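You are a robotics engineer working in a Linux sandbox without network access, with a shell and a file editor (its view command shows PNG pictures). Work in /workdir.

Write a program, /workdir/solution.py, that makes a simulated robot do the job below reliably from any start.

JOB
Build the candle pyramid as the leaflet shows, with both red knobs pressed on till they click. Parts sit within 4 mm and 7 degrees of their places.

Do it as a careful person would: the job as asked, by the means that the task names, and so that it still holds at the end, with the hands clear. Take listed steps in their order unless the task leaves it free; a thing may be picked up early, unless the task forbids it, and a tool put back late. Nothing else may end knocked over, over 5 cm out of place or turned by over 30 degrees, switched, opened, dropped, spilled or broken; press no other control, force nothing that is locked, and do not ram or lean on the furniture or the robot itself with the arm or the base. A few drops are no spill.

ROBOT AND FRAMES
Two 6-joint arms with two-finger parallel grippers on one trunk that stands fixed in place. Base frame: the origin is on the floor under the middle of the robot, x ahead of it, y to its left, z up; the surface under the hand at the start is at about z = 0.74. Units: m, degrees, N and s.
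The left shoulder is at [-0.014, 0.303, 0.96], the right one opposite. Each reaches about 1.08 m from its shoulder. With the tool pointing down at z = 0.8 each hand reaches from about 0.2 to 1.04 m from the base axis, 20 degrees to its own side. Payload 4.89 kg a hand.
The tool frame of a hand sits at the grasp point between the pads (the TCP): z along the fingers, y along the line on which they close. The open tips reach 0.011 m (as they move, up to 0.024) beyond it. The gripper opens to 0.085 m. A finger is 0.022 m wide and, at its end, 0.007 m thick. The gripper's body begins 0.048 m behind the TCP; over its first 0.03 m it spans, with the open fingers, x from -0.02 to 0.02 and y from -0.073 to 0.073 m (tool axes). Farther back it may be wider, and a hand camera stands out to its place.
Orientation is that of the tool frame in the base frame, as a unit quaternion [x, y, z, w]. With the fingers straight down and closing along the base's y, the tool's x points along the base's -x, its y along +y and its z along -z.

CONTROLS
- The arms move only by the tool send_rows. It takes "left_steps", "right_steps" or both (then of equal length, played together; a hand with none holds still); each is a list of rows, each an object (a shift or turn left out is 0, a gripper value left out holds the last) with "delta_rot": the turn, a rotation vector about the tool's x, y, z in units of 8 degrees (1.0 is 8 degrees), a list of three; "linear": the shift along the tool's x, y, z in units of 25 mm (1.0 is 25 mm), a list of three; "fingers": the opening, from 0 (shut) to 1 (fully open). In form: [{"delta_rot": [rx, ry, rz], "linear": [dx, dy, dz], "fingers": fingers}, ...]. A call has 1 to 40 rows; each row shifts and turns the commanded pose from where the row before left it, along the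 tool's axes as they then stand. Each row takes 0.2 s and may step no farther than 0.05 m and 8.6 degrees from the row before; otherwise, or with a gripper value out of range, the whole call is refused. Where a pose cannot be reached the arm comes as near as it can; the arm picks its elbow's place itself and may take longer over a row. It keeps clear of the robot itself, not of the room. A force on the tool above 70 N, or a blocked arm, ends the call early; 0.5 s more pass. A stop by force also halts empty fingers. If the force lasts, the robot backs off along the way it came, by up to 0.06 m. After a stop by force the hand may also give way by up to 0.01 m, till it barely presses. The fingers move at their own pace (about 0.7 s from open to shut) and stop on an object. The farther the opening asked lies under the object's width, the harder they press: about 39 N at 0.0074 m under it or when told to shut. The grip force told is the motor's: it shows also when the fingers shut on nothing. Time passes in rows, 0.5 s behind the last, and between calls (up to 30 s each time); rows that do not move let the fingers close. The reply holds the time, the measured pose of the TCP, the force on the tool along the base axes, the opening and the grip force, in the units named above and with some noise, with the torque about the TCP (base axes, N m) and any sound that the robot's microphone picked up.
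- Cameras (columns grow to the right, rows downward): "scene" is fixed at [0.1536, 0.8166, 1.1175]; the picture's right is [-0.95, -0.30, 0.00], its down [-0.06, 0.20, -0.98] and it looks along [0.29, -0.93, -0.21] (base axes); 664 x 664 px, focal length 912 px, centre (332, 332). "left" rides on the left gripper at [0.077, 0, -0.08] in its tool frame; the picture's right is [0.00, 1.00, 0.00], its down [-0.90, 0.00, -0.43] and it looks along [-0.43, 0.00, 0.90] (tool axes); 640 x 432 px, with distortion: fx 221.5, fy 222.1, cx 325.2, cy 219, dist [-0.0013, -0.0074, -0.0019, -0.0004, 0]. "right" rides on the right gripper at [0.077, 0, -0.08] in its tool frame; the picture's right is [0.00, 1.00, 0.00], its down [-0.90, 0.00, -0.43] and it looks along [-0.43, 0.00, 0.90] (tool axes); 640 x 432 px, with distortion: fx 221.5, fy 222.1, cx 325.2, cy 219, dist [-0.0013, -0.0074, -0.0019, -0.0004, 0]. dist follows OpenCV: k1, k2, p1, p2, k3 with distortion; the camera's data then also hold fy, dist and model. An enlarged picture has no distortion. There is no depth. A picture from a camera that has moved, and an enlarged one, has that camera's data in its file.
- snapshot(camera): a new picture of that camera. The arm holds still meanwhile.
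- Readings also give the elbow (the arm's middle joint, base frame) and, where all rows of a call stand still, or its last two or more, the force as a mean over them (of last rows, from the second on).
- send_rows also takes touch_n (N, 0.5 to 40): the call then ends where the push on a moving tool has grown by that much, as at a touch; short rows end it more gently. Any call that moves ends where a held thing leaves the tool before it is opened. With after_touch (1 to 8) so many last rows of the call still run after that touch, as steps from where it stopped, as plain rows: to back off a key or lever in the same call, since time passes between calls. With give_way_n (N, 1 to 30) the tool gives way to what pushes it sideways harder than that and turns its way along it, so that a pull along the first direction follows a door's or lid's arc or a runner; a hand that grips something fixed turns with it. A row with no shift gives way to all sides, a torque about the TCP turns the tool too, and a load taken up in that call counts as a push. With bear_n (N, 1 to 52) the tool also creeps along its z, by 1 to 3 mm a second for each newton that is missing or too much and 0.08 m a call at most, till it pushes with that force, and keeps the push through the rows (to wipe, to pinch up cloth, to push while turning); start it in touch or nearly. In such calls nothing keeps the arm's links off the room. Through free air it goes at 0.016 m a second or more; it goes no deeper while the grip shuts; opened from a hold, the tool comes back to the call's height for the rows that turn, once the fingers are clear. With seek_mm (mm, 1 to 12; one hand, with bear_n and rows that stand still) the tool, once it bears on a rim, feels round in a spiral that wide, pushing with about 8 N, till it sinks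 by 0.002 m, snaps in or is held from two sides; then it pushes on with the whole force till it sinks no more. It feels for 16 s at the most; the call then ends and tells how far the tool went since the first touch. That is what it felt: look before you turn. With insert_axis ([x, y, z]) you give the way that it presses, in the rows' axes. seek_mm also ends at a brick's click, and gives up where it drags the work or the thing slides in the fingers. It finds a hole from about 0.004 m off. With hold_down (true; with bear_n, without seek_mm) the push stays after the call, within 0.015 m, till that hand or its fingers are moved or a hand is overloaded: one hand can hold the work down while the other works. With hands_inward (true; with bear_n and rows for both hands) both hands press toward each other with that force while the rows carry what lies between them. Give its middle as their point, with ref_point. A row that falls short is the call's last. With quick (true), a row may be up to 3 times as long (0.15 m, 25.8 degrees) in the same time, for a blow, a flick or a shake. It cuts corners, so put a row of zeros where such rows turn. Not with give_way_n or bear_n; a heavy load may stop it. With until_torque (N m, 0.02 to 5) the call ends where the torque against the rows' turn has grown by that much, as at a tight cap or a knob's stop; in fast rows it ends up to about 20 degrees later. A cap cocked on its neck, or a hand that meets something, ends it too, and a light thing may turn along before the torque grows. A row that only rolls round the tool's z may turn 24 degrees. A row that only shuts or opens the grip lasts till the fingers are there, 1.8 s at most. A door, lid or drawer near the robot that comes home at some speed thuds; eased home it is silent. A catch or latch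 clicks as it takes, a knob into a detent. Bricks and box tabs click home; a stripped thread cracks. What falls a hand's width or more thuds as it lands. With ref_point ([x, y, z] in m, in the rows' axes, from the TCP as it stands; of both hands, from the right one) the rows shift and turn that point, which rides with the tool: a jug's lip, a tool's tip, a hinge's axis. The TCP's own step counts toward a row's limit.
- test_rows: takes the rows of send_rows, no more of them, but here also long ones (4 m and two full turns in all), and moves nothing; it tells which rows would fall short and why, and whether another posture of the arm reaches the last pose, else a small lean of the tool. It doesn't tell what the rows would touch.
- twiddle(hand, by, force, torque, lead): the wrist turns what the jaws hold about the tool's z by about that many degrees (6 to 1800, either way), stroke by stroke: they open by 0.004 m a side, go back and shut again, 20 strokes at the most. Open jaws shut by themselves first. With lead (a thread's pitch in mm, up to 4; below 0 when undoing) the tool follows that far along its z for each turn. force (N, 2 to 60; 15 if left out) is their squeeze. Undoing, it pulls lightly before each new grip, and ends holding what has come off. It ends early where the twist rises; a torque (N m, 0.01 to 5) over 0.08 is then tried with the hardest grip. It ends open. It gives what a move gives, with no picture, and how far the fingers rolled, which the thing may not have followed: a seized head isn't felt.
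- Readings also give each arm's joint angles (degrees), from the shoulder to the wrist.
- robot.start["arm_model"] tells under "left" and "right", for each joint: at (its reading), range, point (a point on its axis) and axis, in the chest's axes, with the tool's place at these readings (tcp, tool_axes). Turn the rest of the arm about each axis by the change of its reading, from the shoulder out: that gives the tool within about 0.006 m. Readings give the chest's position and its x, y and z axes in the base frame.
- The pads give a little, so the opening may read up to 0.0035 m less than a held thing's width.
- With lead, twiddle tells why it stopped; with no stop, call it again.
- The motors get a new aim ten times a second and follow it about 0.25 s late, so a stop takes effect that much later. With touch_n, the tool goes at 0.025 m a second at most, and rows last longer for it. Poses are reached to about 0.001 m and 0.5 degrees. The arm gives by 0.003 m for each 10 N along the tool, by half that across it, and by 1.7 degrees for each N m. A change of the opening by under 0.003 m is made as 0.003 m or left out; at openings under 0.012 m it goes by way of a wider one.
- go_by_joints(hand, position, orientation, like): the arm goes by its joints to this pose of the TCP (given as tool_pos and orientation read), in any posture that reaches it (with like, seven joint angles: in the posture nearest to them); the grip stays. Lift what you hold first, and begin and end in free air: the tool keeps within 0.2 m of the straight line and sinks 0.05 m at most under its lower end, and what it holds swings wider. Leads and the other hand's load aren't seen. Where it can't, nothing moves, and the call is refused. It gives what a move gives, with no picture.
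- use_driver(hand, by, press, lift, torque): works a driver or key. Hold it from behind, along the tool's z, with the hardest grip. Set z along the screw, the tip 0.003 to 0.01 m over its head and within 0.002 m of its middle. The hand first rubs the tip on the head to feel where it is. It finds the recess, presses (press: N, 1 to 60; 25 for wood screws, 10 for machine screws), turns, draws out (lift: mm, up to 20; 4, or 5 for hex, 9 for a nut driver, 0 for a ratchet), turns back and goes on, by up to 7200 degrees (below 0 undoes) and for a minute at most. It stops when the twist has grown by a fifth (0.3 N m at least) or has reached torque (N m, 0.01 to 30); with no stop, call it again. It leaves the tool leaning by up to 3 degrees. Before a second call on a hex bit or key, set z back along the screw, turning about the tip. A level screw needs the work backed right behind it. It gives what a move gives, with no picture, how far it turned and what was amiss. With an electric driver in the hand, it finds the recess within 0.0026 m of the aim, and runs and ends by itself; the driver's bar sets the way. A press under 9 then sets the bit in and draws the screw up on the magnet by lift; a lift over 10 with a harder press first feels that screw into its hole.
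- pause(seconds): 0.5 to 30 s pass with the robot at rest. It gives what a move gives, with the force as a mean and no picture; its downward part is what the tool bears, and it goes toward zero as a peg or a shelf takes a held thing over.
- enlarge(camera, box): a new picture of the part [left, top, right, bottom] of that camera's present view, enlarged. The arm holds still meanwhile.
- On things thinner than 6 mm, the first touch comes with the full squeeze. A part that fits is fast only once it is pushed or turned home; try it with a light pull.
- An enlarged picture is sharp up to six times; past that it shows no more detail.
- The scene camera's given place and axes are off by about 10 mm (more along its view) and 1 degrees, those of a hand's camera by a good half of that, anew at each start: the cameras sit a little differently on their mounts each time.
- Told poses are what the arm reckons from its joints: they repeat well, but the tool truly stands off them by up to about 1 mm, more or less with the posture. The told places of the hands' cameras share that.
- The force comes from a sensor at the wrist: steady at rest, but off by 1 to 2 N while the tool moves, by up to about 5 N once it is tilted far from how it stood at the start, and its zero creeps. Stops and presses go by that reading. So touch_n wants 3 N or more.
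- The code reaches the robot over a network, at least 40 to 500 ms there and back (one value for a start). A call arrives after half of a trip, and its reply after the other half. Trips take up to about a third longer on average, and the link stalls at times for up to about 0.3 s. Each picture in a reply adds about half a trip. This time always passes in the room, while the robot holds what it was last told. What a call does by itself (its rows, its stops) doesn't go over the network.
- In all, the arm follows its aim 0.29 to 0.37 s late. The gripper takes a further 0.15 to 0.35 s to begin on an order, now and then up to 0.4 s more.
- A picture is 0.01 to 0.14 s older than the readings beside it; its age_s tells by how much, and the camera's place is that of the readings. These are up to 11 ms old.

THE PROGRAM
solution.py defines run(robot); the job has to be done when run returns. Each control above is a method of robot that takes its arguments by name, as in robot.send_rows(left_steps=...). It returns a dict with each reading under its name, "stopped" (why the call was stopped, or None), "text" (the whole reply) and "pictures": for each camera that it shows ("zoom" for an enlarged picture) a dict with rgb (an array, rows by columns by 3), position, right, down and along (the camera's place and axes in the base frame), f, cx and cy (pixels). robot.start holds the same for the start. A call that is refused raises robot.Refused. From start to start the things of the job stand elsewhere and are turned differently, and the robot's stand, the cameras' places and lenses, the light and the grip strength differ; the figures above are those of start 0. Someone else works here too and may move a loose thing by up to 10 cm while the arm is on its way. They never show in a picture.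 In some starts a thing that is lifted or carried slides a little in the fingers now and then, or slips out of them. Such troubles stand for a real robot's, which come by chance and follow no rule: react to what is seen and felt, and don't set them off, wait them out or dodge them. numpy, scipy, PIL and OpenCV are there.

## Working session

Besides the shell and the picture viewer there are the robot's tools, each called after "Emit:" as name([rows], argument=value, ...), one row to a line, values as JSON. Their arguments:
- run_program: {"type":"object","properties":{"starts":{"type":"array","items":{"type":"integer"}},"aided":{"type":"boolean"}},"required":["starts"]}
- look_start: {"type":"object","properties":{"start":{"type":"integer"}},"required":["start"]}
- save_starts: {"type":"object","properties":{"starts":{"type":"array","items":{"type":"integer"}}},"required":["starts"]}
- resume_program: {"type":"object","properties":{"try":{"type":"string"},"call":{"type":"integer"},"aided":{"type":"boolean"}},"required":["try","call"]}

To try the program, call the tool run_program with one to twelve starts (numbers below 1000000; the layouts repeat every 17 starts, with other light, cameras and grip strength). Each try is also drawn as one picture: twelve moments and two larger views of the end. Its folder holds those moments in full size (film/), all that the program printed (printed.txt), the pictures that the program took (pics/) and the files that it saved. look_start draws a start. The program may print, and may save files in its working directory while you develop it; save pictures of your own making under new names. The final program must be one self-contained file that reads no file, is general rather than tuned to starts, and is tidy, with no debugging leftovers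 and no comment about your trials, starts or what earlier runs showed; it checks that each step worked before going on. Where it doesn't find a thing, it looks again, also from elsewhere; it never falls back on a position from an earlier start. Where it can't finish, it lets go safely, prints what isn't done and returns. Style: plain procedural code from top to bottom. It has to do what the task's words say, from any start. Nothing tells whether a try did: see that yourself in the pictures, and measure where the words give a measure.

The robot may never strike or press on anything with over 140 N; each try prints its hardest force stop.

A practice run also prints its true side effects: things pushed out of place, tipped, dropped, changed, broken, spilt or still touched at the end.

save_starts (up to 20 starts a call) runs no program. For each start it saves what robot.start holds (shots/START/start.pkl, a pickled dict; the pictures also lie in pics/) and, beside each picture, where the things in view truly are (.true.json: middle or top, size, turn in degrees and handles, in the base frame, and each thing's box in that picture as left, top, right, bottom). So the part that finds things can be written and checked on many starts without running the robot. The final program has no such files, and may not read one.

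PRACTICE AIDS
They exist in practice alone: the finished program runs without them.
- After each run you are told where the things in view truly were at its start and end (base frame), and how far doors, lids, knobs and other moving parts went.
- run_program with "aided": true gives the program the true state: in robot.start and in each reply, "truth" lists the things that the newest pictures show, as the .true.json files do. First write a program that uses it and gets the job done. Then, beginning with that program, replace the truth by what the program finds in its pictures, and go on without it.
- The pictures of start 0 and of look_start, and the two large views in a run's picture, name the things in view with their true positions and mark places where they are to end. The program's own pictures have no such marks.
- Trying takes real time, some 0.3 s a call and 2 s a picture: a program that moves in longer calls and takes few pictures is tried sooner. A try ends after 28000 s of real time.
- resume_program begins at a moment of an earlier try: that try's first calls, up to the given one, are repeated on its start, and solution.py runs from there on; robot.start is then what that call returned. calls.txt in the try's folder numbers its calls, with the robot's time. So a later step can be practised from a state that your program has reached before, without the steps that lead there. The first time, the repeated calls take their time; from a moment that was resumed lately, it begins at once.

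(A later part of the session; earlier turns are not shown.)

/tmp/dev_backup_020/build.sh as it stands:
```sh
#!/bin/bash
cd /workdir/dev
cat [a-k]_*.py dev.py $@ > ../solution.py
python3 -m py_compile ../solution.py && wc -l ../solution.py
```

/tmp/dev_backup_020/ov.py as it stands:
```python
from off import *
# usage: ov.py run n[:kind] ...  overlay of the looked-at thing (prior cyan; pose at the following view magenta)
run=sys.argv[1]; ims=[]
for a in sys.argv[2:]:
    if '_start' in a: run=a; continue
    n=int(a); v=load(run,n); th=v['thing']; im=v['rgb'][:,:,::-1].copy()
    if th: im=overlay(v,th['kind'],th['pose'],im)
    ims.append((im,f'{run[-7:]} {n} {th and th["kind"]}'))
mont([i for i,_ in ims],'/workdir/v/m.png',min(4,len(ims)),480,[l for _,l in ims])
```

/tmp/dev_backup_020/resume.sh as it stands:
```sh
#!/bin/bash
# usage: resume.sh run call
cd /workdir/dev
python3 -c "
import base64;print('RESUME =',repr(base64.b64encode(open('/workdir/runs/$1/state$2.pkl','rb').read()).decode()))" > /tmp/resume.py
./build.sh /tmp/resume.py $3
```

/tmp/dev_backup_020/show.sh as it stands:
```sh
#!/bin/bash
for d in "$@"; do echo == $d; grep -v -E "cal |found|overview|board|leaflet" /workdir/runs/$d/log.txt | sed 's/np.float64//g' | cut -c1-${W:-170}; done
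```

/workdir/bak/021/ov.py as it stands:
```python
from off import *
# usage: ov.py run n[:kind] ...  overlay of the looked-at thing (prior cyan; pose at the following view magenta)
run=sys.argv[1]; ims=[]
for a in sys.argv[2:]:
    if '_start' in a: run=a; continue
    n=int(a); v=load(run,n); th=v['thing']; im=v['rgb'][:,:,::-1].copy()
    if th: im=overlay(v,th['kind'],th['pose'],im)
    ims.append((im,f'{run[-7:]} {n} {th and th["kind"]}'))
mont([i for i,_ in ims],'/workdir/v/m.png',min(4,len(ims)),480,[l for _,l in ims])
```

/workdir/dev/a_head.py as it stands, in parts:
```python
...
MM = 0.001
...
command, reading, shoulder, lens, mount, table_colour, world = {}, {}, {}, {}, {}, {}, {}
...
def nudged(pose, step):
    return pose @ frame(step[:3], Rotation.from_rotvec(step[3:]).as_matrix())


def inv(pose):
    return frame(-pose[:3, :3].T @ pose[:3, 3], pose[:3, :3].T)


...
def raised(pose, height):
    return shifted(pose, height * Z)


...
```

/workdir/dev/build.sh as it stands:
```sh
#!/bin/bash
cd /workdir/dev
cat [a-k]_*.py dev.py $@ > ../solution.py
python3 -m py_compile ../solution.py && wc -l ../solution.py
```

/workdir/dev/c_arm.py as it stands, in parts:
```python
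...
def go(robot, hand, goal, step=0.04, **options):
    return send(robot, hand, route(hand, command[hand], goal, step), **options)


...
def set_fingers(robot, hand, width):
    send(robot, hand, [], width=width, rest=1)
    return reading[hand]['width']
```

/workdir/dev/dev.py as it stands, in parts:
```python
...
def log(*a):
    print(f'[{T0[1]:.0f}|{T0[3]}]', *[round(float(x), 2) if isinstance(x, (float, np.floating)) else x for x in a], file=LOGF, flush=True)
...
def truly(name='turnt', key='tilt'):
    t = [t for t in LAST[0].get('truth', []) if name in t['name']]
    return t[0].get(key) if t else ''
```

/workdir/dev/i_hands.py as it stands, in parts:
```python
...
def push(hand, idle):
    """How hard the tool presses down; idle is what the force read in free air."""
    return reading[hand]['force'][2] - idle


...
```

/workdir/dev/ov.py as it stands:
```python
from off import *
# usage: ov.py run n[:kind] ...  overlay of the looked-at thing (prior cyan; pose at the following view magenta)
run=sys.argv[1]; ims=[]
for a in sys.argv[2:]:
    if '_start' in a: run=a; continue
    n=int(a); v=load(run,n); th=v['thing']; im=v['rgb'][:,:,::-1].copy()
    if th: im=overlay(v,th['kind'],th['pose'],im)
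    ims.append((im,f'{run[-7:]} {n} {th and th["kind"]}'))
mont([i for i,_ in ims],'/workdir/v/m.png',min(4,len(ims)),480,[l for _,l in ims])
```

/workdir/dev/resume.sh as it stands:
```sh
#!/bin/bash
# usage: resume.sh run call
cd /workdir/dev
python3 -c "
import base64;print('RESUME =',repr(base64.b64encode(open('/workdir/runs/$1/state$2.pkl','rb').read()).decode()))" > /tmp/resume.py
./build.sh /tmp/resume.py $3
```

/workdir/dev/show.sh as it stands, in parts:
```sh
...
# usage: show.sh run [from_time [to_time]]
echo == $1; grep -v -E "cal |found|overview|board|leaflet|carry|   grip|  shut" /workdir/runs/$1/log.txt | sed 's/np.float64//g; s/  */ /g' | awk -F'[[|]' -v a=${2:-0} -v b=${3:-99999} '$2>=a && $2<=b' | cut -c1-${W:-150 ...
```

```bash
cd /workdir/dev && cat show.sh; awk 'NR>36' ../runs/050_start307/log.txt | grep -v "found \|board\|overview" | sed 's/np.float64//g' | cut -c1-210 | head -90
```

```text
#!/bin/bash
# usage: show.sh run [from_time [to_time]]
echo == $1; grep -v -E "cal |found|overview|board|leaflet|carry|   grip|  shut" /workdir/runs/$1/log.txt | sed 's/np.float64//g; s/  */ /g' | awk -F'[[|]' -v a=${2:-0} -v b=${3:-99999} '$2>=a && $2<=b' | cut -c1-${W:-150}
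[93|76] turntable (0, 0, -8) left ('slant', (-7.5), 'firm', (10.6), 'cost', (0.1)) 
[123|82]   inspect turntable [25, 26] share 0.84 moved [ 0.34  0.22 -0.83] at [ 0.77 -0.13  0.75] tilt 0.11
[123|82] turntable (0, 0, -8) left ('slant', (-7.5), 'firm', (10.6), 'cost', (0.08)) 
[130|87]   shut 21.8 [0.3 0.7 0.2] [-0.41  0.03  0.02]
[138|96]   base [27, 28] share 0.92 moved [ 0.02 -0.15  0.11] 0.02 0.02
[140|99]    grip 29 0.8 0.82
[140|99]   grip 29 share 0.8 shift [-0.45 -0.02 -0.18] foot [-0.2   0.08 -0.17] turn [-0.17 -0.51  3.35]
[148|104]   lower [ 0.51 -0.02 -0.13] [0.1 0.1 0. ] True []
[155|112]   inspect turntable [30, 31] share 0.83 moved [ 0.54 -0.21  0.04] at [0.64 0.07 0.75] tilt 0.18
[155|112]   seated turntable True 0.6 0.04 0.43 False
[155|112] snowman (0, 33, 12) left ('slant', (0.0), 'firm', (11.0), 'cost', (0.53)) 
[166|119]   inspect snowman [32, 33] share 0.45 moved [ 0.28  0.59 -0.38] at [0.44 0.12 0.75] tilt 0.41
[170|125]    near 0.7 [(0.7, 0), (0.63, 1), (0.43, 2), (0.4, 8), (0.33, 108)]
[170|125]   again snowman [34, 35] share 0.7 moved [ 0.6  -0.08 -0.46] tilt 0.13
[170|125] snowman (0, 33, 12) left ('slant', (0.0), 'firm', (11.0), 'cost', (0.53)) 
[182|130]   shut 25.0 [ 0.  -0.1  0.8] [ 0.2  -0.03 -0.74]
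[184|131]    carry [[0.44, 0.12, 0.84], [0.44, 0.12, 0.84], [0.67, 0.09, 0.84], [0.67, 0.09, 0.82]]
[187|133]    carry [[0.67, 0.09, 0.82], [0.67, 0.09, 0.84], [0.68, 0.03, 0.84], [0.68, 0.03, 0.82]]
[192|139]   inspect turntable [36, 37] share 0.83 moved [-0.06  0.05  0.02] at [0.64 0.07 0.75] tilt 0.26
[192|139]    carry [[0.61, 0.06, 0.86], [0.61, 0.06, 0.86], [0.67, 0.09, 0.86], [0.67, 0.09, 0.82]]
[195|142]    grip 38 0.68 0.76
[195|142]   grip 38 share 0.76 shift [0.43 0.08 0.14] foot [ 0.09 -0.08  0.14] turn [0.13 1.25 0.  ]
[213|155]   dip [-0.21  0.18 -0.37] 7.5:0.5: 7.6:-0.1: 6.7:-0.1: 5.5:0.4: 5.5:-0.5: 5.2:-0.2: 4.5:-0.1: 3.5:0.1: 2.0:0.0: 0.9:-0.4: -0.4:0.3:
[222|163]   inspect snowman [39, 40] share 0.49 moved [0.01 0.86 0.7 ] at [0.67 0.09 0.76] tilt 0.38
[226|169]    near 0.36 [(0.25, 143), (0.2, 155), (0.19, 130), (0.19, 22), (0.18, 40)]
[226|169]   again snowman [41, 42] share 0.58 moved [-0.07  0.64  0.42] tilt 0.48
[226|169]   seated snowman True 0.43 0.42 0.48 False
[226|169] tree (0, -33, 12) left ('slant', (-7.5), 'firm', (9.9), 'cost', (0.55)) 
[237|176]   inspect tree [43, 44] share 0.74 moved [-0.09  1.02 -0.46] at [0.39 0.17 0.75] tilt 0.56
[237|176] tree (0, -33, 12) left ('slant', (-7.5), 'firm', (9.6), 'cost', (0.53)) 
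[244|179]   down True [ 0.18  0.02 -1.94] [ 0.2 -0.2  1.6]
[247|181]   shut 25.7 [-1.2  0.3  3.3] [ 0.18  0.02 -0.84]
[256|190]   inspect turntable [45, 46] share 0.82 moved [ 0.07 -0.02 -0.22] at [0.64 0.07 0.75] tilt 0.42
[258|193]    grip 47 0.41 0.91
[258|193]   grip 47 share 0.91 shift [ 1.46 -0.15 -0.56] foot [ 0.59 -0.48 -0.49] turn [ 2.98  4.21 -0.  ]
[283|211]   dip [-0.32 -0.1   1.88] 9.8:0.3: 8.6:0.3: 7.5:-0.4: 7.0:0.0: 7.2:-0.4: 6.1:0.5: 6.0:1.8: 4.8:0.9: 4.1:0.2: 2.7:0.7: 1.9:2.9: 1.8:4.1: 1.9:2.6: 1.9:3.3:
[287|213]    grip 48 0.89 0.89
[287|213]   grip 48 share 0.89 shift [-0.    0.01 -0.1 ] foot [ 0.03  0.13 -0.11] turn [-0.16  0.42 -0.  ]
[298|221]   dip [-0.76 -0.22 10.7 ] 9.4:1.0: 11.3:9.0: 8.8:0.5: 11.2:7.1: 8.8:3.8: 10.7:8.9:
[301|223]    grip 49 0.15 0.22
[301|223]    grip 49 0.22 0.31
[301|223]   grip 49 share 0.31 shift [-5.11  0.11 -6.69] foot [ 2.51  4.41 -6.7 ] turn [-0.56 -0.12  0.  ]
[315|233]   dip [-0.42  0.78  9.03] 9.3:2.0: 9.7:3.5: 8.4:0.8: 9.3:4.1: 8.4:1.6: 9.0:3.7:
[318|235]    grip 50 0.2 0.18
[318|235]    grip 50 0.2 0.24
[318|235]   grip 50 share 0.2 shift [-0.12  0.04 -0.4 ] foot [ 0.04  0.04 -0.41] turn [ 0.02 -0.19  0.  ]
[331|244]   dip [0.33 1.04 8.21] 8.4:0.9: 8.3:2.9: 8.4:0.6: 8.4:3.4: 8.0:3.0: 8.2:3.5:
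[334|246]    grip 51 0.2 0.25
[334|246]    grip 51 0.25 0.26
[334|246]   grip 51 share 0.25 shift [-3.81 -0.12 -6.31] foot [ 1.61  2.7  -6.32] turn [ 0.51 -2.22  0.  ]
[348|256]   dip [0.93 0.6  8.  ] 9.6:-0.8: 8.8:2.0: 8.1:-1.5: 8.3:2.2: 7.9:1.3: 8.1:5.0: 8.0:3.2:
[351|258]    grip 52 0.19 0.3
[351|258]    grip 52 0.3 0.28
[351|258]   grip 52 share 0.3 shift [-3.71  0.11 -6.34] foot [ 0.65  3.27 -6.35] turn [-0.91 -1.25  0.  ]
[364|267]   dip [-0.01  0.29  8.5 ] 9.4:1.4: 8.8:2.6: 8.9:2.2: 8.6:2.2: 8.5:1.4: 8.5:2.3:
[367|269]    grip 53 0.15 0.29
[367|269]    grip 53 0.29 0.27
[367|269]   grip 53 share 0.29 shift [-3.54 -0.01 -6.53] foot [ 1.63  2.72 -6.54] turn [ 0.29 -1.26  0.  ]
[379|278]   dip [-1.78 -0.06  8.42] 9.4:-0.2: 9.2:2.2: 8.5:-0.3: 8.7:3.9: 8.2:1.9: 8.4:4.0:
[383|280]    grip 54 0.13 0.22
[383|280]    grip 54 0.22 0.26
[383|280]   grip 54 share 0.26 shift [-0.96 -0.04 -9.25] foot [ 0.58  0.93 -9.27] turn [ 0.4   0.49 -0.  ]
[383|280]    carry [[0.62, 0.05, 0.81], [0.62, 0.05, 0.84], [0.62, 0.05, 0.84], [0.62, 0.05, 0.82]]
[389|288]   inspect turntable [55, 56] share 0.8 moved [ 3.93  1.17 -0.16] at [0.64 0.07 0.75] tilt 0.39
[391|291]    grip 57 0.25 0.31
[391|291]    grip 57 0.31 0.32
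[391|291]   grip 57 share 0.31 shift [-1.46  0.13  1.59] foot [0.67 1.13 1.58] turn [-0.91 -0.51  0.  ]
[391|291] TROUBLE the tree cannot be made out in the fingers
[396|295]    grip 58 0.25 0.3
[396|295]    grip 58 0.3 0.34
[396|295]   grip 58 share 0.34 shift [-2.32 -0.02 -7.85] foot [ 0.75  1.89 -7.88] turn [ 0.83 -0.79  0.  ]
[402|300]   lower [ 0.27 -0.47  9.84] [-0.9 -0.3 -0.1] True []
[404|302]    grip 59 0.17 0.28
[404|302]    grip 59 0.28 0.35
[404|302]   grip 59 share 0.35 shift [-12.56  -0.13   2.38] foot [ 3.75 11.68  2.23] turn [ 2.37 -1.06  0.  ]
[410|307]   lower [-0.02 -0.16 10.11] [-1.2  0.5 -0.2] True []
[411|309]    grip 60 0.28 0.27
[411|309]    grip 60 0.28 0.27
[411|309]   grip 60 share 0.28 shift [-0.03  0.04 -0.09] foot [ 0.01  0.03 -0.11] turn [-0.06  0.02 -0.  ]
[418|314]   lower [-0.88 -0.11  9.12] [-0.1 -0.7  0.3] True []
[419|316]    grip 61 0.24 0.32
[419|316]    grip 61 0.32 0.37
[419|316]   grip 61 share 0.37 shift [-6.32  0.01 -4.02] foot [ 3.35  9.87 -3.62] turn [ 2.24 14.04 -0.  ]
[426|321]   lower [-0.1  -0.08  4.68] [-1.2 -0.3  0.4] True []
[427|323]    grip 62 0.41 0.44
[427|323]    grip 62 0.41 0.46
[427|323]   grip 62 share 0.46 shift [-8.13  0.    6.18] foot [1.29 4.36 6.47] turn [  0.49 -12.16   0.  ]
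[434|328]   lower [ 0.35 -0.06  9.89] [-0.1 -0.5  0.2] True []
[435|330]    grip 63 0.32 0.38
[435|330]    grip 63 0.38 0.38
```

```bash
cd /workdir/dev && python3 ov.py 050_start307 47 48 49 50 55 57 && W=190 ./show.sh ../runs/050_start307 436 1000 | head -70
```

```text
== ../runs/050_start307
[441|335] lower [-1.05 -0.27 9.86] [-0.5 -0.4 -0.1] True []
[446|340] lower [ 0.16 0.31 10.07] [-1.3 -0.3 0.5] True []
[452|345] lower [-0.42 -0.21 10.16] [-1.3 0. 2.1] True []
[494|375] find base 0.84 0.83 [0.64 0.07 0.76] -53.97
[506|384] review [73, 74, 75] 0.96 [-0.27 0.19 -0.7 ]
[506|384] review snowman 0.1 [8.2 0.83 0.08]
[510|390] inspect snowman [76, 77] share 0.05 moved [ 0.15 0.2 -0.04] at [0.67 0.09 0.76] tilt 0.49
[514|396] near 0.18 [(0.17, 135), (0.17, 89), (0.17, 78), (0.16, 117), (0.16, 0)]
[514|396] again snowman [78, 79] share 0.1 moved [10.39 -3.41 -0.03] tilt 0.59
[514|396] seated snowman False 6.04 0.9 0.52 False
[514|396] review turntable 0.85 [0.52 0.01 3.64]
[514|396] ranked [0.73, 0.59, 0.51]
[514|396] tree (0, 33, 12) left ('slant', (97.5), 'firm', (4.1), 'cost', (2.36)) relay
[548|402] inspect tree [80, 81] share 0.83 moved [-6.29 -0.69 -1.65] at [0.4 0.16 0.77] tilt 99.1
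[548|402] tree (0, 33, 12) left ('slant', (-97.5), 'firm', (6.5), 'cost', (1.03)) relay
[574|416] lower [ 0.15 0.31 -0.6 ] [-1.4 0.7 6.7] False []
[579|420] tree (0, 33, 12) left ('slant', (-60.0), 'firm', (5.2), 'cost', (2.81)) 
[585|427] inspect tree [83, 84] share 0.82 moved [ 0.36 0.06 -0.3 ] at [0.77 0.11 0.76] tilt 99.58
[585|427] tree (0, 33, 12) left ('slant', (-60.0), 'firm', (4.8), 'cost', (3.08)) 
[604|441] inspect turntable [85, 86] share 0.64 moved [-3.87 -0.95 0.21] at [0.64 0.07 0.75] tilt 0.32
[628|459] dip [0.68 0.47 0.62] 9.0:-0.8: 8.4:0.2: 7.0:-1.1: 6.6:-0.3: 6.0:-0.3: 5.9:0.0: 5.2:-0.7: 4.1:-0.5: 4.1:-0.5: 2.5:-0.3: 1.4:-1.1: 0.7:-0.5: 0.6:2.0:
[635|467] inspect tree [88, 89] share 0.09 moved [ 1.1 -4.37 0.63] at [0.67 0.08 0.76] tilt 0.75
[639|473] near 0.46 [(0.26, 101), (0.24, 96), (0.23, 44), (0.23, 42), (0.23, 0)]
[639|473] again tree [90, 91] share 0.26 moved [ 24.77 -16.59 43.71] tilt 101.26
[639|473] seated tree False 0.0 0.0 0.0 False
[639|473] TROUBLE the tree is not in its seat
[683|504] find base 0.94 0.86 [0.64 0.07 0.76] -53.97
[694|513] review [100, 101, 102] 0.96 [ 0.38 0.08 -0.11]
[694|513] review turntable 0.79 [ 0.62 -0.21 0.39]
[694|513] tree (0, 33, 12) left ('slant', (-97.5), 'firm', (2.2), 'cost', (5.46)) relay
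[728|519] inspect tree [103, 104] share 0.64 moved [-1.93 -0.18 -0.24] at [ 0.73 -0.06 0.76] tilt 100.11
[728|519] tree (0, 33, 12) left ('slant', (-97.5), 'firm', (2.2), 'cost', (5.4)) relay
[777|533] lower [-0.05 -0.58 -0.1 ] [-0.4 -0.1 0.4] True []
[780|535] tree (0, 33, 12) left ('slant', (60.0), 'firm', (5.6), 'cost', (3.0)) 
[790|542] inspect tree [106, 107] share 0.75 moved [-1.67 0.88 -0.04] at [0.77 0.11 0.76] tilt 99.25
[790|542] tree (0, 33, 12) left ('slant', (60.0), 'firm', (5.4), 'cost', (2.69)) 
[805|552] astray [-27.71 -10.17 4.79] stopped in row 16 (left hand): the held thing left the tool; the commanded pose is now the measured one
[805|552] lost stopped in row 16 (left hand): the held thing left the tool; the commanded pose is now the measured one 0.0 [0.71 0.09 0.79] []
[805|552] TROUBLE the tree slipped out of the fingers
[850|580] find base 0.95 0.85 [0.64 0.07 0.76] -54.07
[861|589] review [115, 116, 117] 0.97 [ 0.01 0.1 -0.09]
[861|589] review turntable 0.82 [ 0.55 -0.01 0.32]
[861|589] tree (0, 33, 12) left ('slant', (-90.0), 'firm', (6.3), 'cost', (0.89)) relay
[883|595] inspect tree [118, 119] share 0.88 moved [-0.57 -0.85 -0.4 ] at [ 0.73 -0.04 0.76] tilt 99.61
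[883|595] tree (0, 33, 12) left ('slant', (-45.0), 'firm', (4.9), 'cost', (3.13)) 
[902|609] inspect turntable [120, 121] share 0.78 moved [-0.5 -0.69 0.09] at [0.64 0.07 0.75] tilt 0.2
[930|629] dip [-0.16 0.5 0.35] 11.5:-0.5: 9.6:-0.6: 9.0:-1.0: 8.7:0.2: 8.0:-0.4: 7.2:-0.1: 6.4:0.6: 5.5:0.3: 5.9:-0.6: 4.1:0.0: 4.1:-0.9: 2.6:0.5: 1.7:-0.1: 0.7:-0.1: 0.3:3.1:
[937|637] inspect tree [123, 124] share 0.63 moved [-0.34 0.69 -0.11] at [0.67 0.09 0.76] tilt 0.07
[937|637] seated tree True 0.74 -0.11 0.07 False
[937|637] snowman (0, -33, 12) left None 
[971|644] inspect snowman [125, 126] share 0.7 moved [-0.49 2.14 -1.12] at [0.6 0.17 0.75] tilt 98.53
[971|644] snowman (0, -33, 12) left None 
[971|644] TROUBLE the snowman cannot be taken
```

View /workdir/v/m.png

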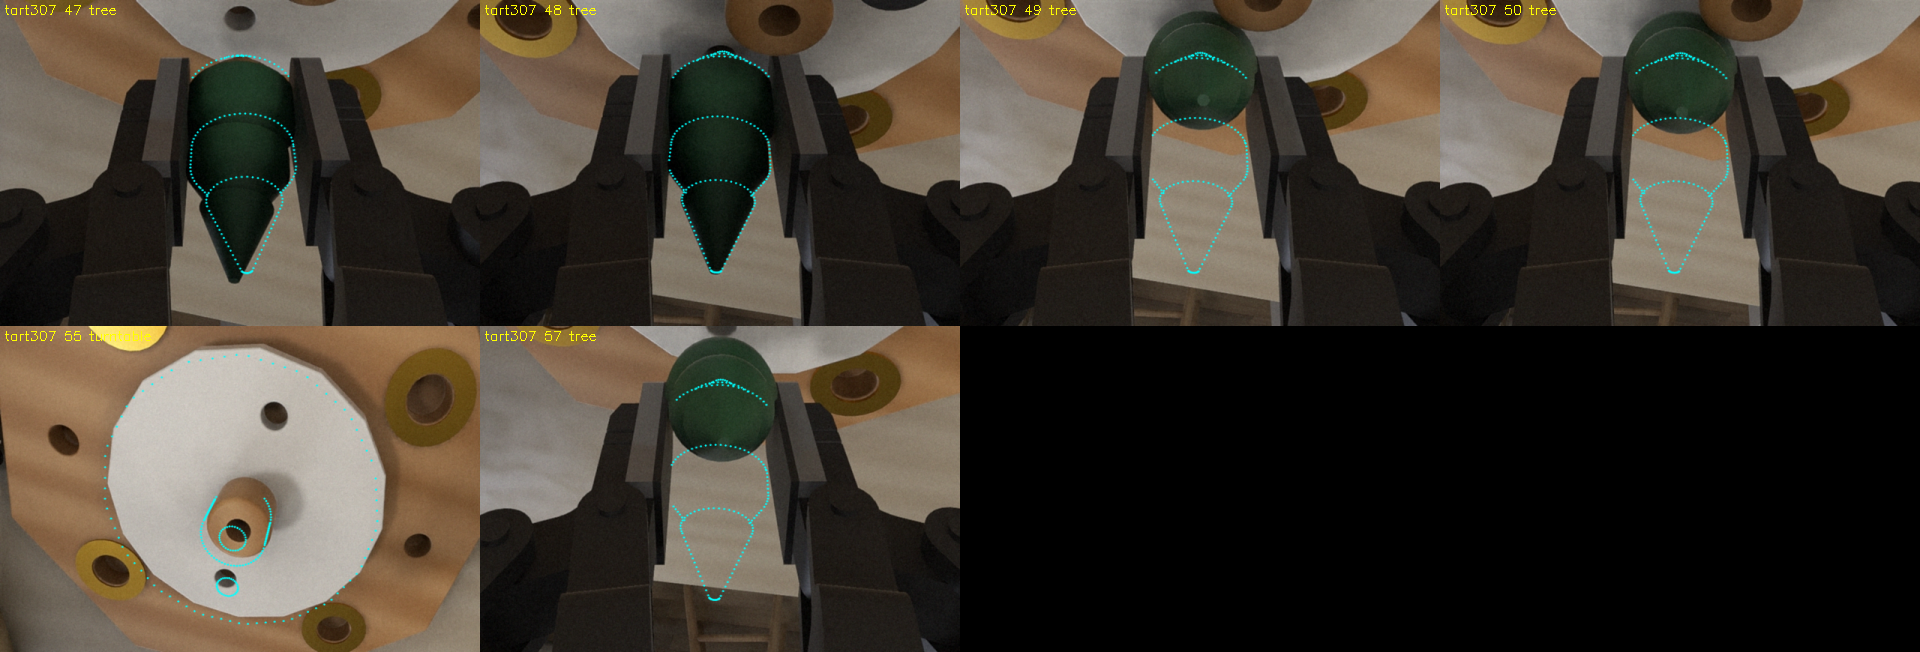

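```bash
cd /workdir/dev && W=200 ./show.sh ../runs/050_start311 100 520 | grep -v "review\|ranked\|find base\|mount"; W=200 ./show.sh ../runs/050_start306 150 420 | grep -v "review\|ranked\|find base\|mount" | head -24; grep -h " dip " ../runs/050_start3{08,09,12}/log.txt | cut -c1-200
```

```text
== ../runs/050_start311
[125|79] turntable (0, 0, -8) left ('slant', (0.0), 'firm', (11.0), 'cost', (0.03)) 
[163|85] inspect turntable [26, 27] share 0.9 moved [-0.23 -1.49 0.26] at [0.76 0.01 0.75] tilt 0.15
[163|85] turntable (0, 0, -8) left ('slant', (0.0), 'firm', (11.0), 'cost', (0.01)) 
[187|101] base [28, 29] share 0.96 moved [-0.06 -0.15 0.37] 0.06 0.04
[190|103] lost stopped in row 5 (left hand): the held thing left the tool; the commanded pose is now the measured one 0.0 [0.63 0.21 0.78] []
[190|103] TROUBLE the turntable slipped out of the fingers
[243|134] turntable (0, 0, -8) left ('slant', (0.0), 'firm', (11.0), 'cost', (0.08)) 
[280|140] inspect turntable [38, 39] share 0.9 moved [ 0.64 -0.84 -0.79] at [0.63 0.21 0.75] tilt 0.13
[280|140] turntable (0, 0, -8) left ('slant', (0.0), 'firm', (11.0), 'cost', (0.01)) 
[304|156] base [40, 41] share 0.98 moved [0.29 0.14 0.2 ] 0.02 0.05
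[315|163] lower [ 0.16 -0.25 -0.7 ] [ 0.2 -0.3 0.9] True []
[325|171] inspect turntable [43, 44] share 0.84 moved [ 0.26 -0.31 -0.62] at [0.63 0.21 0.75] tilt 0.4
[325|171] seated turntable True 0.54 -0.62 0.4 False
[325|171] snowman (0, 33, 12) left ('slant', (-52.5), 'firm', (5.8), 'cost', (2.52)) 
[337|178] inspect snowman [45, 46] share 0.67 moved [ 0.74 4.17 -0.4 ] at [0.47 0.2 0.76] tilt 99.15
[337|178] snowman (0, 33, 12) left ('slant', (-52.5), 'firm', (5.5), 'cost', (2.51)) 
[362|193] inspect turntable [47, 48] share 0.81 moved [-0.19 -0.67 0.14] at [0.63 0.21 0.75] tilt 0.05
[393|211] dip [-0.11 1.39 0.13] 9.0:0.1: 8.5:-0.9: 7.4:0.3: 6.7:-0.9: 6.3:-0.5: 6.1:0.5: 5.0:-1.0: 4.5:-0.6: 3.6:-0.5: 2.6:-0.9: 1.1:-0.1: 0.7:1.1: 0.1:3.2:
[403|219] inspect snowman [50, 51] share 0.5 moved [-1.19 0.49 0.4 ] at [0.65 0.23 0.76] tilt 0.26
[409|225] near 0.66 [(0.26, 47), (0.2, 60), (0.2, 30), (0.15, 121), (0.15, 116)]
[409|225] again snowman [52, 53] share 0.66 moved [-1.14 0.36 0.46] tilt 0.33
[409|225] seated snowman True 1.18 0.46 0.33 False
[409|225] tree (0, -33, 12) left ('slant', (52.5), 'firm', (5.3), 'cost', (2.71)) 
[422|232] inspect tree [54, 55] share 0.76 moved [ 2.28 -2.42 0.34] at [0.36 0.27 0.76] tilt 99.04
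[422|232] tree (0, -33, 12) left ('slant', (52.5), 'firm', (5.5), 'cost', (2.44)) 
[446|246] inspect turntable [56, 57] share 0.81 moved [-0.29 -0.01 -0.17] at [0.63 0.21 0.75] tilt 0.18
[474|263] dip [0.18 0.29 0.45] 9.0:-1.5: 8.5:-1.0: 6.9:-0.8: 6.5:-0.8: 5.7:-0.3: 5.3:-0.4: 4.6:-0.3: 3.6:-1.4: 2.2:-0.9: 1.0:-0.8: 0.4:-0.9:
[484|271] inspect tree [59, 60] share 0.03 moved [-1.44 -3.39 -0.07] at [0.6 0.18 0.76] tilt 0.26
[490|277] near 0.86 [(0.95, 112), (0.28, 52), (0.28, 48), (0.27, 26), (0.25, 93)]
[490|277] again tree [61, 62] share 0.95 moved [ 4.35 -17.89 20.15] tilt 111.56
[490|277] seated tree True 42.51 -17.45 164.62 False
[490|277] TROUBLE the tree is not in its seat
== ../runs/050_start306
[156|97] base [26, 27] share 0.97 moved [ 0.02 -0.14 0.09] 0.05 0.03
[166|105] lower [ 0.16 -0.12 0.13] [-0.9 0.6 0.5] True []
[174|113] inspect turntable [29, 30] share 0.74 moved [-0.19 -0.49 -0.2 ] at [ 0.52 -0.32 0.75] tilt 0.55
[174|113] seated turntable True 0.51 -0.2 0.64 False
[174|113] snowman (0, 33, 12) right ('slant', (-90.0), 'firm', (8.0), 'cost', (0.74)) relay
[183|120] inspect snowman [31, 32] share 0.79 moved [-4.64 -8.97 -0.82] at [ 0.63 -0.15 0.76] tilt 98.87
[183|120] snowman (0, 33, 12) right ('slant', (-90.0), 'firm', (8.0), 'cost', (0.74)) relay
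[205|134] lower [ 0.41 -0.08 -1.59] [-2.4 0.1 4.3] False []
[210|138] snowman (0, 33, 12) right ('slant', (-45.0), 'firm', (5.0), 'cost', (2.85)) 
[217|145] inspect snowman [34, 35] share 0.81 moved [ 0.29 -0.23 0.66] at [ 0.63 -0.26 0.76] tilt 98.53
[217|145] snowman (0, 33, 12) right ('slant', (-45.0), 'firm', (5.5), 'cost', (2.41)) 
[236|160] inspect turntable [36, 37] share 0.77 moved [-0.43 0.63 0.14] at [ 0.52 -0.31 0.75] tilt 0.17
[263|179] dip [ 1.06 -0.08 0.25] 9.1:-0.2: 8.1:-1.1: 7.7:-0.6: 6.8:-0.6: 6.3:-0.4: 5.2:-1.3: 4.9:-0.5: 4.0:-0.7: 3.1:-0.4: 2.1:-0.1: 0.6:-0.2: 0.6:-0.4: 0.2:3.0:
[270|187] inspect snowman [39, 40] share 0.57 moved [-0.15 0.37 0.28] at [ 0.54 -0.34 0.76] tilt 0.29
[270|187] seated snowman True 0.4 0.28 0.29 False
[270|187] tree (0, -33, 12) right ('slant', (97.5), 'firm', (8.3), 'cost', (0.74)) relay
[280|194] inspect tree [41, 42] share 0.56 moved [ 1.42 -2. 0.57] at [ 0.33 -0.01 0.76] tilt 98.91
[280|194] tree (0, -33, 12) right ('slant', (97.5), 'firm', (8.3), 'cost', (0.58)) relay
[308|209] lower [ 0.42 -0.09 -0.72] [-1.6 -0.1 0.8] True []
[311|211] tree (0, -33, 12) right ('slant', (60.0), 'firm', (5.2), 'cost', (2.97)) 
[318|218] inspect tree [44, 45] share 0.67 moved [-0.38 0.93 -0.17] at [ 0.61 -0.44 0.76] tilt 98.49
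[318|218] tree (0, -33, 12) right ('slant', (60.0), 'firm', (5.1), 'cost', (2.87)) 
[341|232] inspect turntable [46, 47] share 0.71 moved [-0.62 0.29 -0.39] at [ 0.52 -0.31 0.75] tilt 0.3
[270|156]   dip [-0.21  0.22  4.94] 9.0:-0.1: 7.7:-0.4: 8.1:-0.4: 7.3:-0.1: 6.4:-0.2: 5.3:-0.5: 5.1:-0.5: 5.1:2.4: 4.9:2.6: 4.8:2.2: 4.9:2.9:
[306|176]   dip [ 0.09 -0.69 -0.23] 8.8:0.3: 8.6:0.3: 8.2:0.1: 7.0:0.2: 6.8:1.0: 6.5:1.7: 5.5:4.6: 5.7:1.0: 5.1:2.4: 5.3:1.3: 4.6:1.6: 2.7:1.1: 2.0:0.6: 1.5:0.3: 0.5:0.4: -0.2:3.3:
[390|231]   dip [0.12 0.02 0.49] 8.7:0.2: 8.1:0.2: 7.5:0.0: 6.9:0.1: 6.8:0.2: 6.0:0.1: 5.6:0.4: 4.3:0.3: 4.3:0.6: 3.2:0.4: 2.5:0.0: 0.7:-0.1: 0.5:0.7:
[223|154]   dip [ 0.5  -0.22  0.06] 9.2:0.1: 8.1:0.0: 7.0:-0.1: 7.0:-0.4: 5.8:-0.8: 5.8:0.5: 4.5:-0.3: 3.5:-0.7: 2.5:0.0: 1.6:-0.2: 0.6:-0.1: 0.1:0.3:
[296|210]   dip [-0.36 -0.35  0.38] 9.3:0.4: 8.3:-0.1: 7.8:-0.5: 7.0:-0.6: 5.9:-0.2: 5.8:-0.1: 4.9:-0.3: 3.6:-0.5: 2.3:0.0: 1.7:-1.1: 0.6:0.3: 0.4:2.4:
[264|150]   dip [0.91 0.19 0.18] 9.2:-0.5: 8.4:-0.5: 7.0:-0.1: 6.5:-0.9: 5.9:-0.7: 5.4:-0.3: 5.2:-0.8: 4.7:-0.9: 2.9:-0.5: 1.7:-0.7: 1.3:0.2: 0.2:-0.6:
[339|199]   dip [-0.54  0.51  0.37] 9.4:0.3: 7.8:-0.3: 7.5:-0.3: 7.0:-0.3: 5.9:-0.3: 5.7:-0.3: 4.2:-0.3: 3.4:0.3: 2.7:0.4: 1.6:-0.5: 0.5:-0.5: 0.4:2.0:
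```

```bash
cd /workdir/dev && ls ../runs/050_start311/state2*.pkl | tr '\n' ' '; cat > /tmp/x.py <<'EOF'
PLAN = [('narrow', 20), ('wide', 20)]
def let_go(robot, part):
    hand = part.pop('hand'); rng = np.random.default_rng(3)
    home, foot, w = command[hand], part['pose'], reading[hand]['width']
    rel = inv(foot) @ reading[hand]['pose']; idle = 0
    def release(mode):
        if mode == 'narrow':
            a = set_fingers(robot, hand, w + 0.001); t = truly('tree')
            if t > 5: return f'POP narrow {a * 1000:.1f}'
        set_fingers(robot, hand, w + 0.012)
        return 'POP wide' if truly('tree') > 5 else 'snowman POP' if truly('snow') > 5 else ''
    r = release(PLAN[0][0]); log('first', r, w)
    for mode, n in PLAN:
        out = []
        for k in range(n):
            if r: break
            go(robot, hand, home, rest=1); set_fingers(robot, hand, 0)
            g = inv(foot) @ reading[hand]['pose']; idle = push(hand, 0)
            go(robot, hand, raised(home, 0.002), step=0.001)
            e = np.r_[rng.uniform(-0.4, 0.4, 2) * MM, 0, np.radians(rng.uniform(-1.7, 1.7, 2)), np.radians(rng.uniform(-6, 6))]
            go(robot, hand, nudged(raised(foot, 0.002), e) @ g, step=0.001)
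            go(robot, hand, nudged(raised(foot, rng.uniform(0.0002, 0.0009)), e) @ g, step=0.001, rest=1)
            z = ((reading[hand]['pose'] @ inv(g))[2, 3] - foot[2, 3]) / MM
            out.append(f"{z:.1f}/{truly('tree')}/{push(hand, idle):.0f}")
            r = release(mode)
        log(mode, len(out), r, ' '.join(out), truly('tree', 'centre'))
    raise SystemExit
EOF
./resume.sh 050_start311 225 /tmp/x.py
```

```text
../runs/050_start311/state225.pkl 1954 ../solution.py
```

Emit:
resume_program(try="050_start311", call=225, aided=true)

```text
start 311: the program ran to its end; ended at 582 s after 102 calls; force stops 0; side effects: pyramid turntable is still touched; picture: runs/051_start311/film.png
truly, at the start (base frame, m): pyramid base middle [0.63, 0.21, 0.751], turned -50.0 degrees; thin candle middle [0.422, 0.365, 0.778], turned -49.0 degrees; thin candle middle [0.468, 0.312, 0.778], turned -49.0 degrees; thin candle middle [0.464, 0.402, 0.778], turned -49.0 degrees; thin candle middle [0.51, 0.349, 0.778], turned -49.0 degrees; turned pillar middle [0.49, 0.458, 0.814], turned -49.0 degrees; turned pillar middle [0.57, 0.368, 0.814], turned -49.0 degrees; wooden tree middle [0.345, 0.252, 0.752], turned 146.0 degrees; wooden snowman middle [0.489, 0.189, 0.751], turned 82.0 degrees; thin spindle middle [0.53, 0.413, 0.817], turned -49.0 degrees; white turntable middle [0.761, 0.01, 0.767], turned -38.0 degrees; green beam middle [0.741, -0.08, 0.764], turned -38.0 degrees; vane wheel middle [0.907, 0.007, 0.778], turned -38.0 degrees; round knob middle [0.875, -0.117, 0.768], turned -163.0 degrees; round knob middle [0.855, -0.172, 0.768], turned 86.0 degrees; small peg board middle [0.466, 0.357, 0.749], turned -49.0 degrees
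truly, at the end (base frame, m): pyramid base middle [0.631, 0.21, 0.751], turned -50.0 degrees; thin candle middle [0.422, 0.365, 0.778], turned -49.0 degrees; thin candle middle [0.468, 0.312, 0.778], turned -49.0 degrees; thin candle middle [0.464, 0.402, 0.778], turned -49.0 degrees; thin candle middle [0.51, 0.349, 0.778], turned -49.0 degrees; turned pillar middle [0.49, 0.458, 0.814], turned -49.0 degrees; turned pillar middle [0.57, 0.368, 0.814], turned -49.0 degrees; wooden tree middle [0.504, 0.246, 0.752], turned -87.0 degrees; wooden snowman middle [0.658, 0.19, 0.783], turned -10.0 degrees; thin spindle middle [0.53, 0.413, 0.817], turned -49.0 degrees; white turntable middle [0.63, 0.21, 0.771], turned -47.0 degrees; green beam middle [0.741, -0.08, 0.764], turned -38.0 degrees; vane wheel middle [0.907, 0.007, 0.778], turned -38.0 degrees; round knob middle [0.875, -0.117, 0.768], turned -163.0 degrees; round knob middle [0.855, -0.172, 0.768], turned 86.0 degrees; small peg board middle [0.466, 0.357, 0.749], turned -49.0 degrees
```

```bash
cd /workdir/runs && tail -n 6 $(ls -d 0*_start311 | tail -1)/log.txt | cut -c1-420
```

```text
[447|249]   grip 58 share 0.9 shift [-0.22 -0.14 -0.38] foot [-0.38  0.22 -0.37] turn [-0.88 -0.12  0.  ]
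[473|263]   dip [-0.42  0.82  0.14] 8.8:0.6:0 8.4:0.1:0 7.9:0.0:0 7.0:0.3:0 6.2:0.5:0 6.1:0.0:0 4.8:0.4:0 4.2:0.4:0 3.0:0.8:0 2.2:-0.3:0 0.8:0.4:0 0.1:-0.1:0
[477|265] first  0.03
[582|327] narrow 9 POP narrow 27.4 0.5/1/3 0.3/1/0 0.8/2/1 0.8/2/3 1.3/1/1 0.4/2/1 0.1/1/-1 0.2/1/2 0.1/2/1 [0.503, 0.25, 0.752]
[582|327] wide 0 POP narrow 27.4  [0.503, 0.25, 0.752]
[582|327] real 482.47
```

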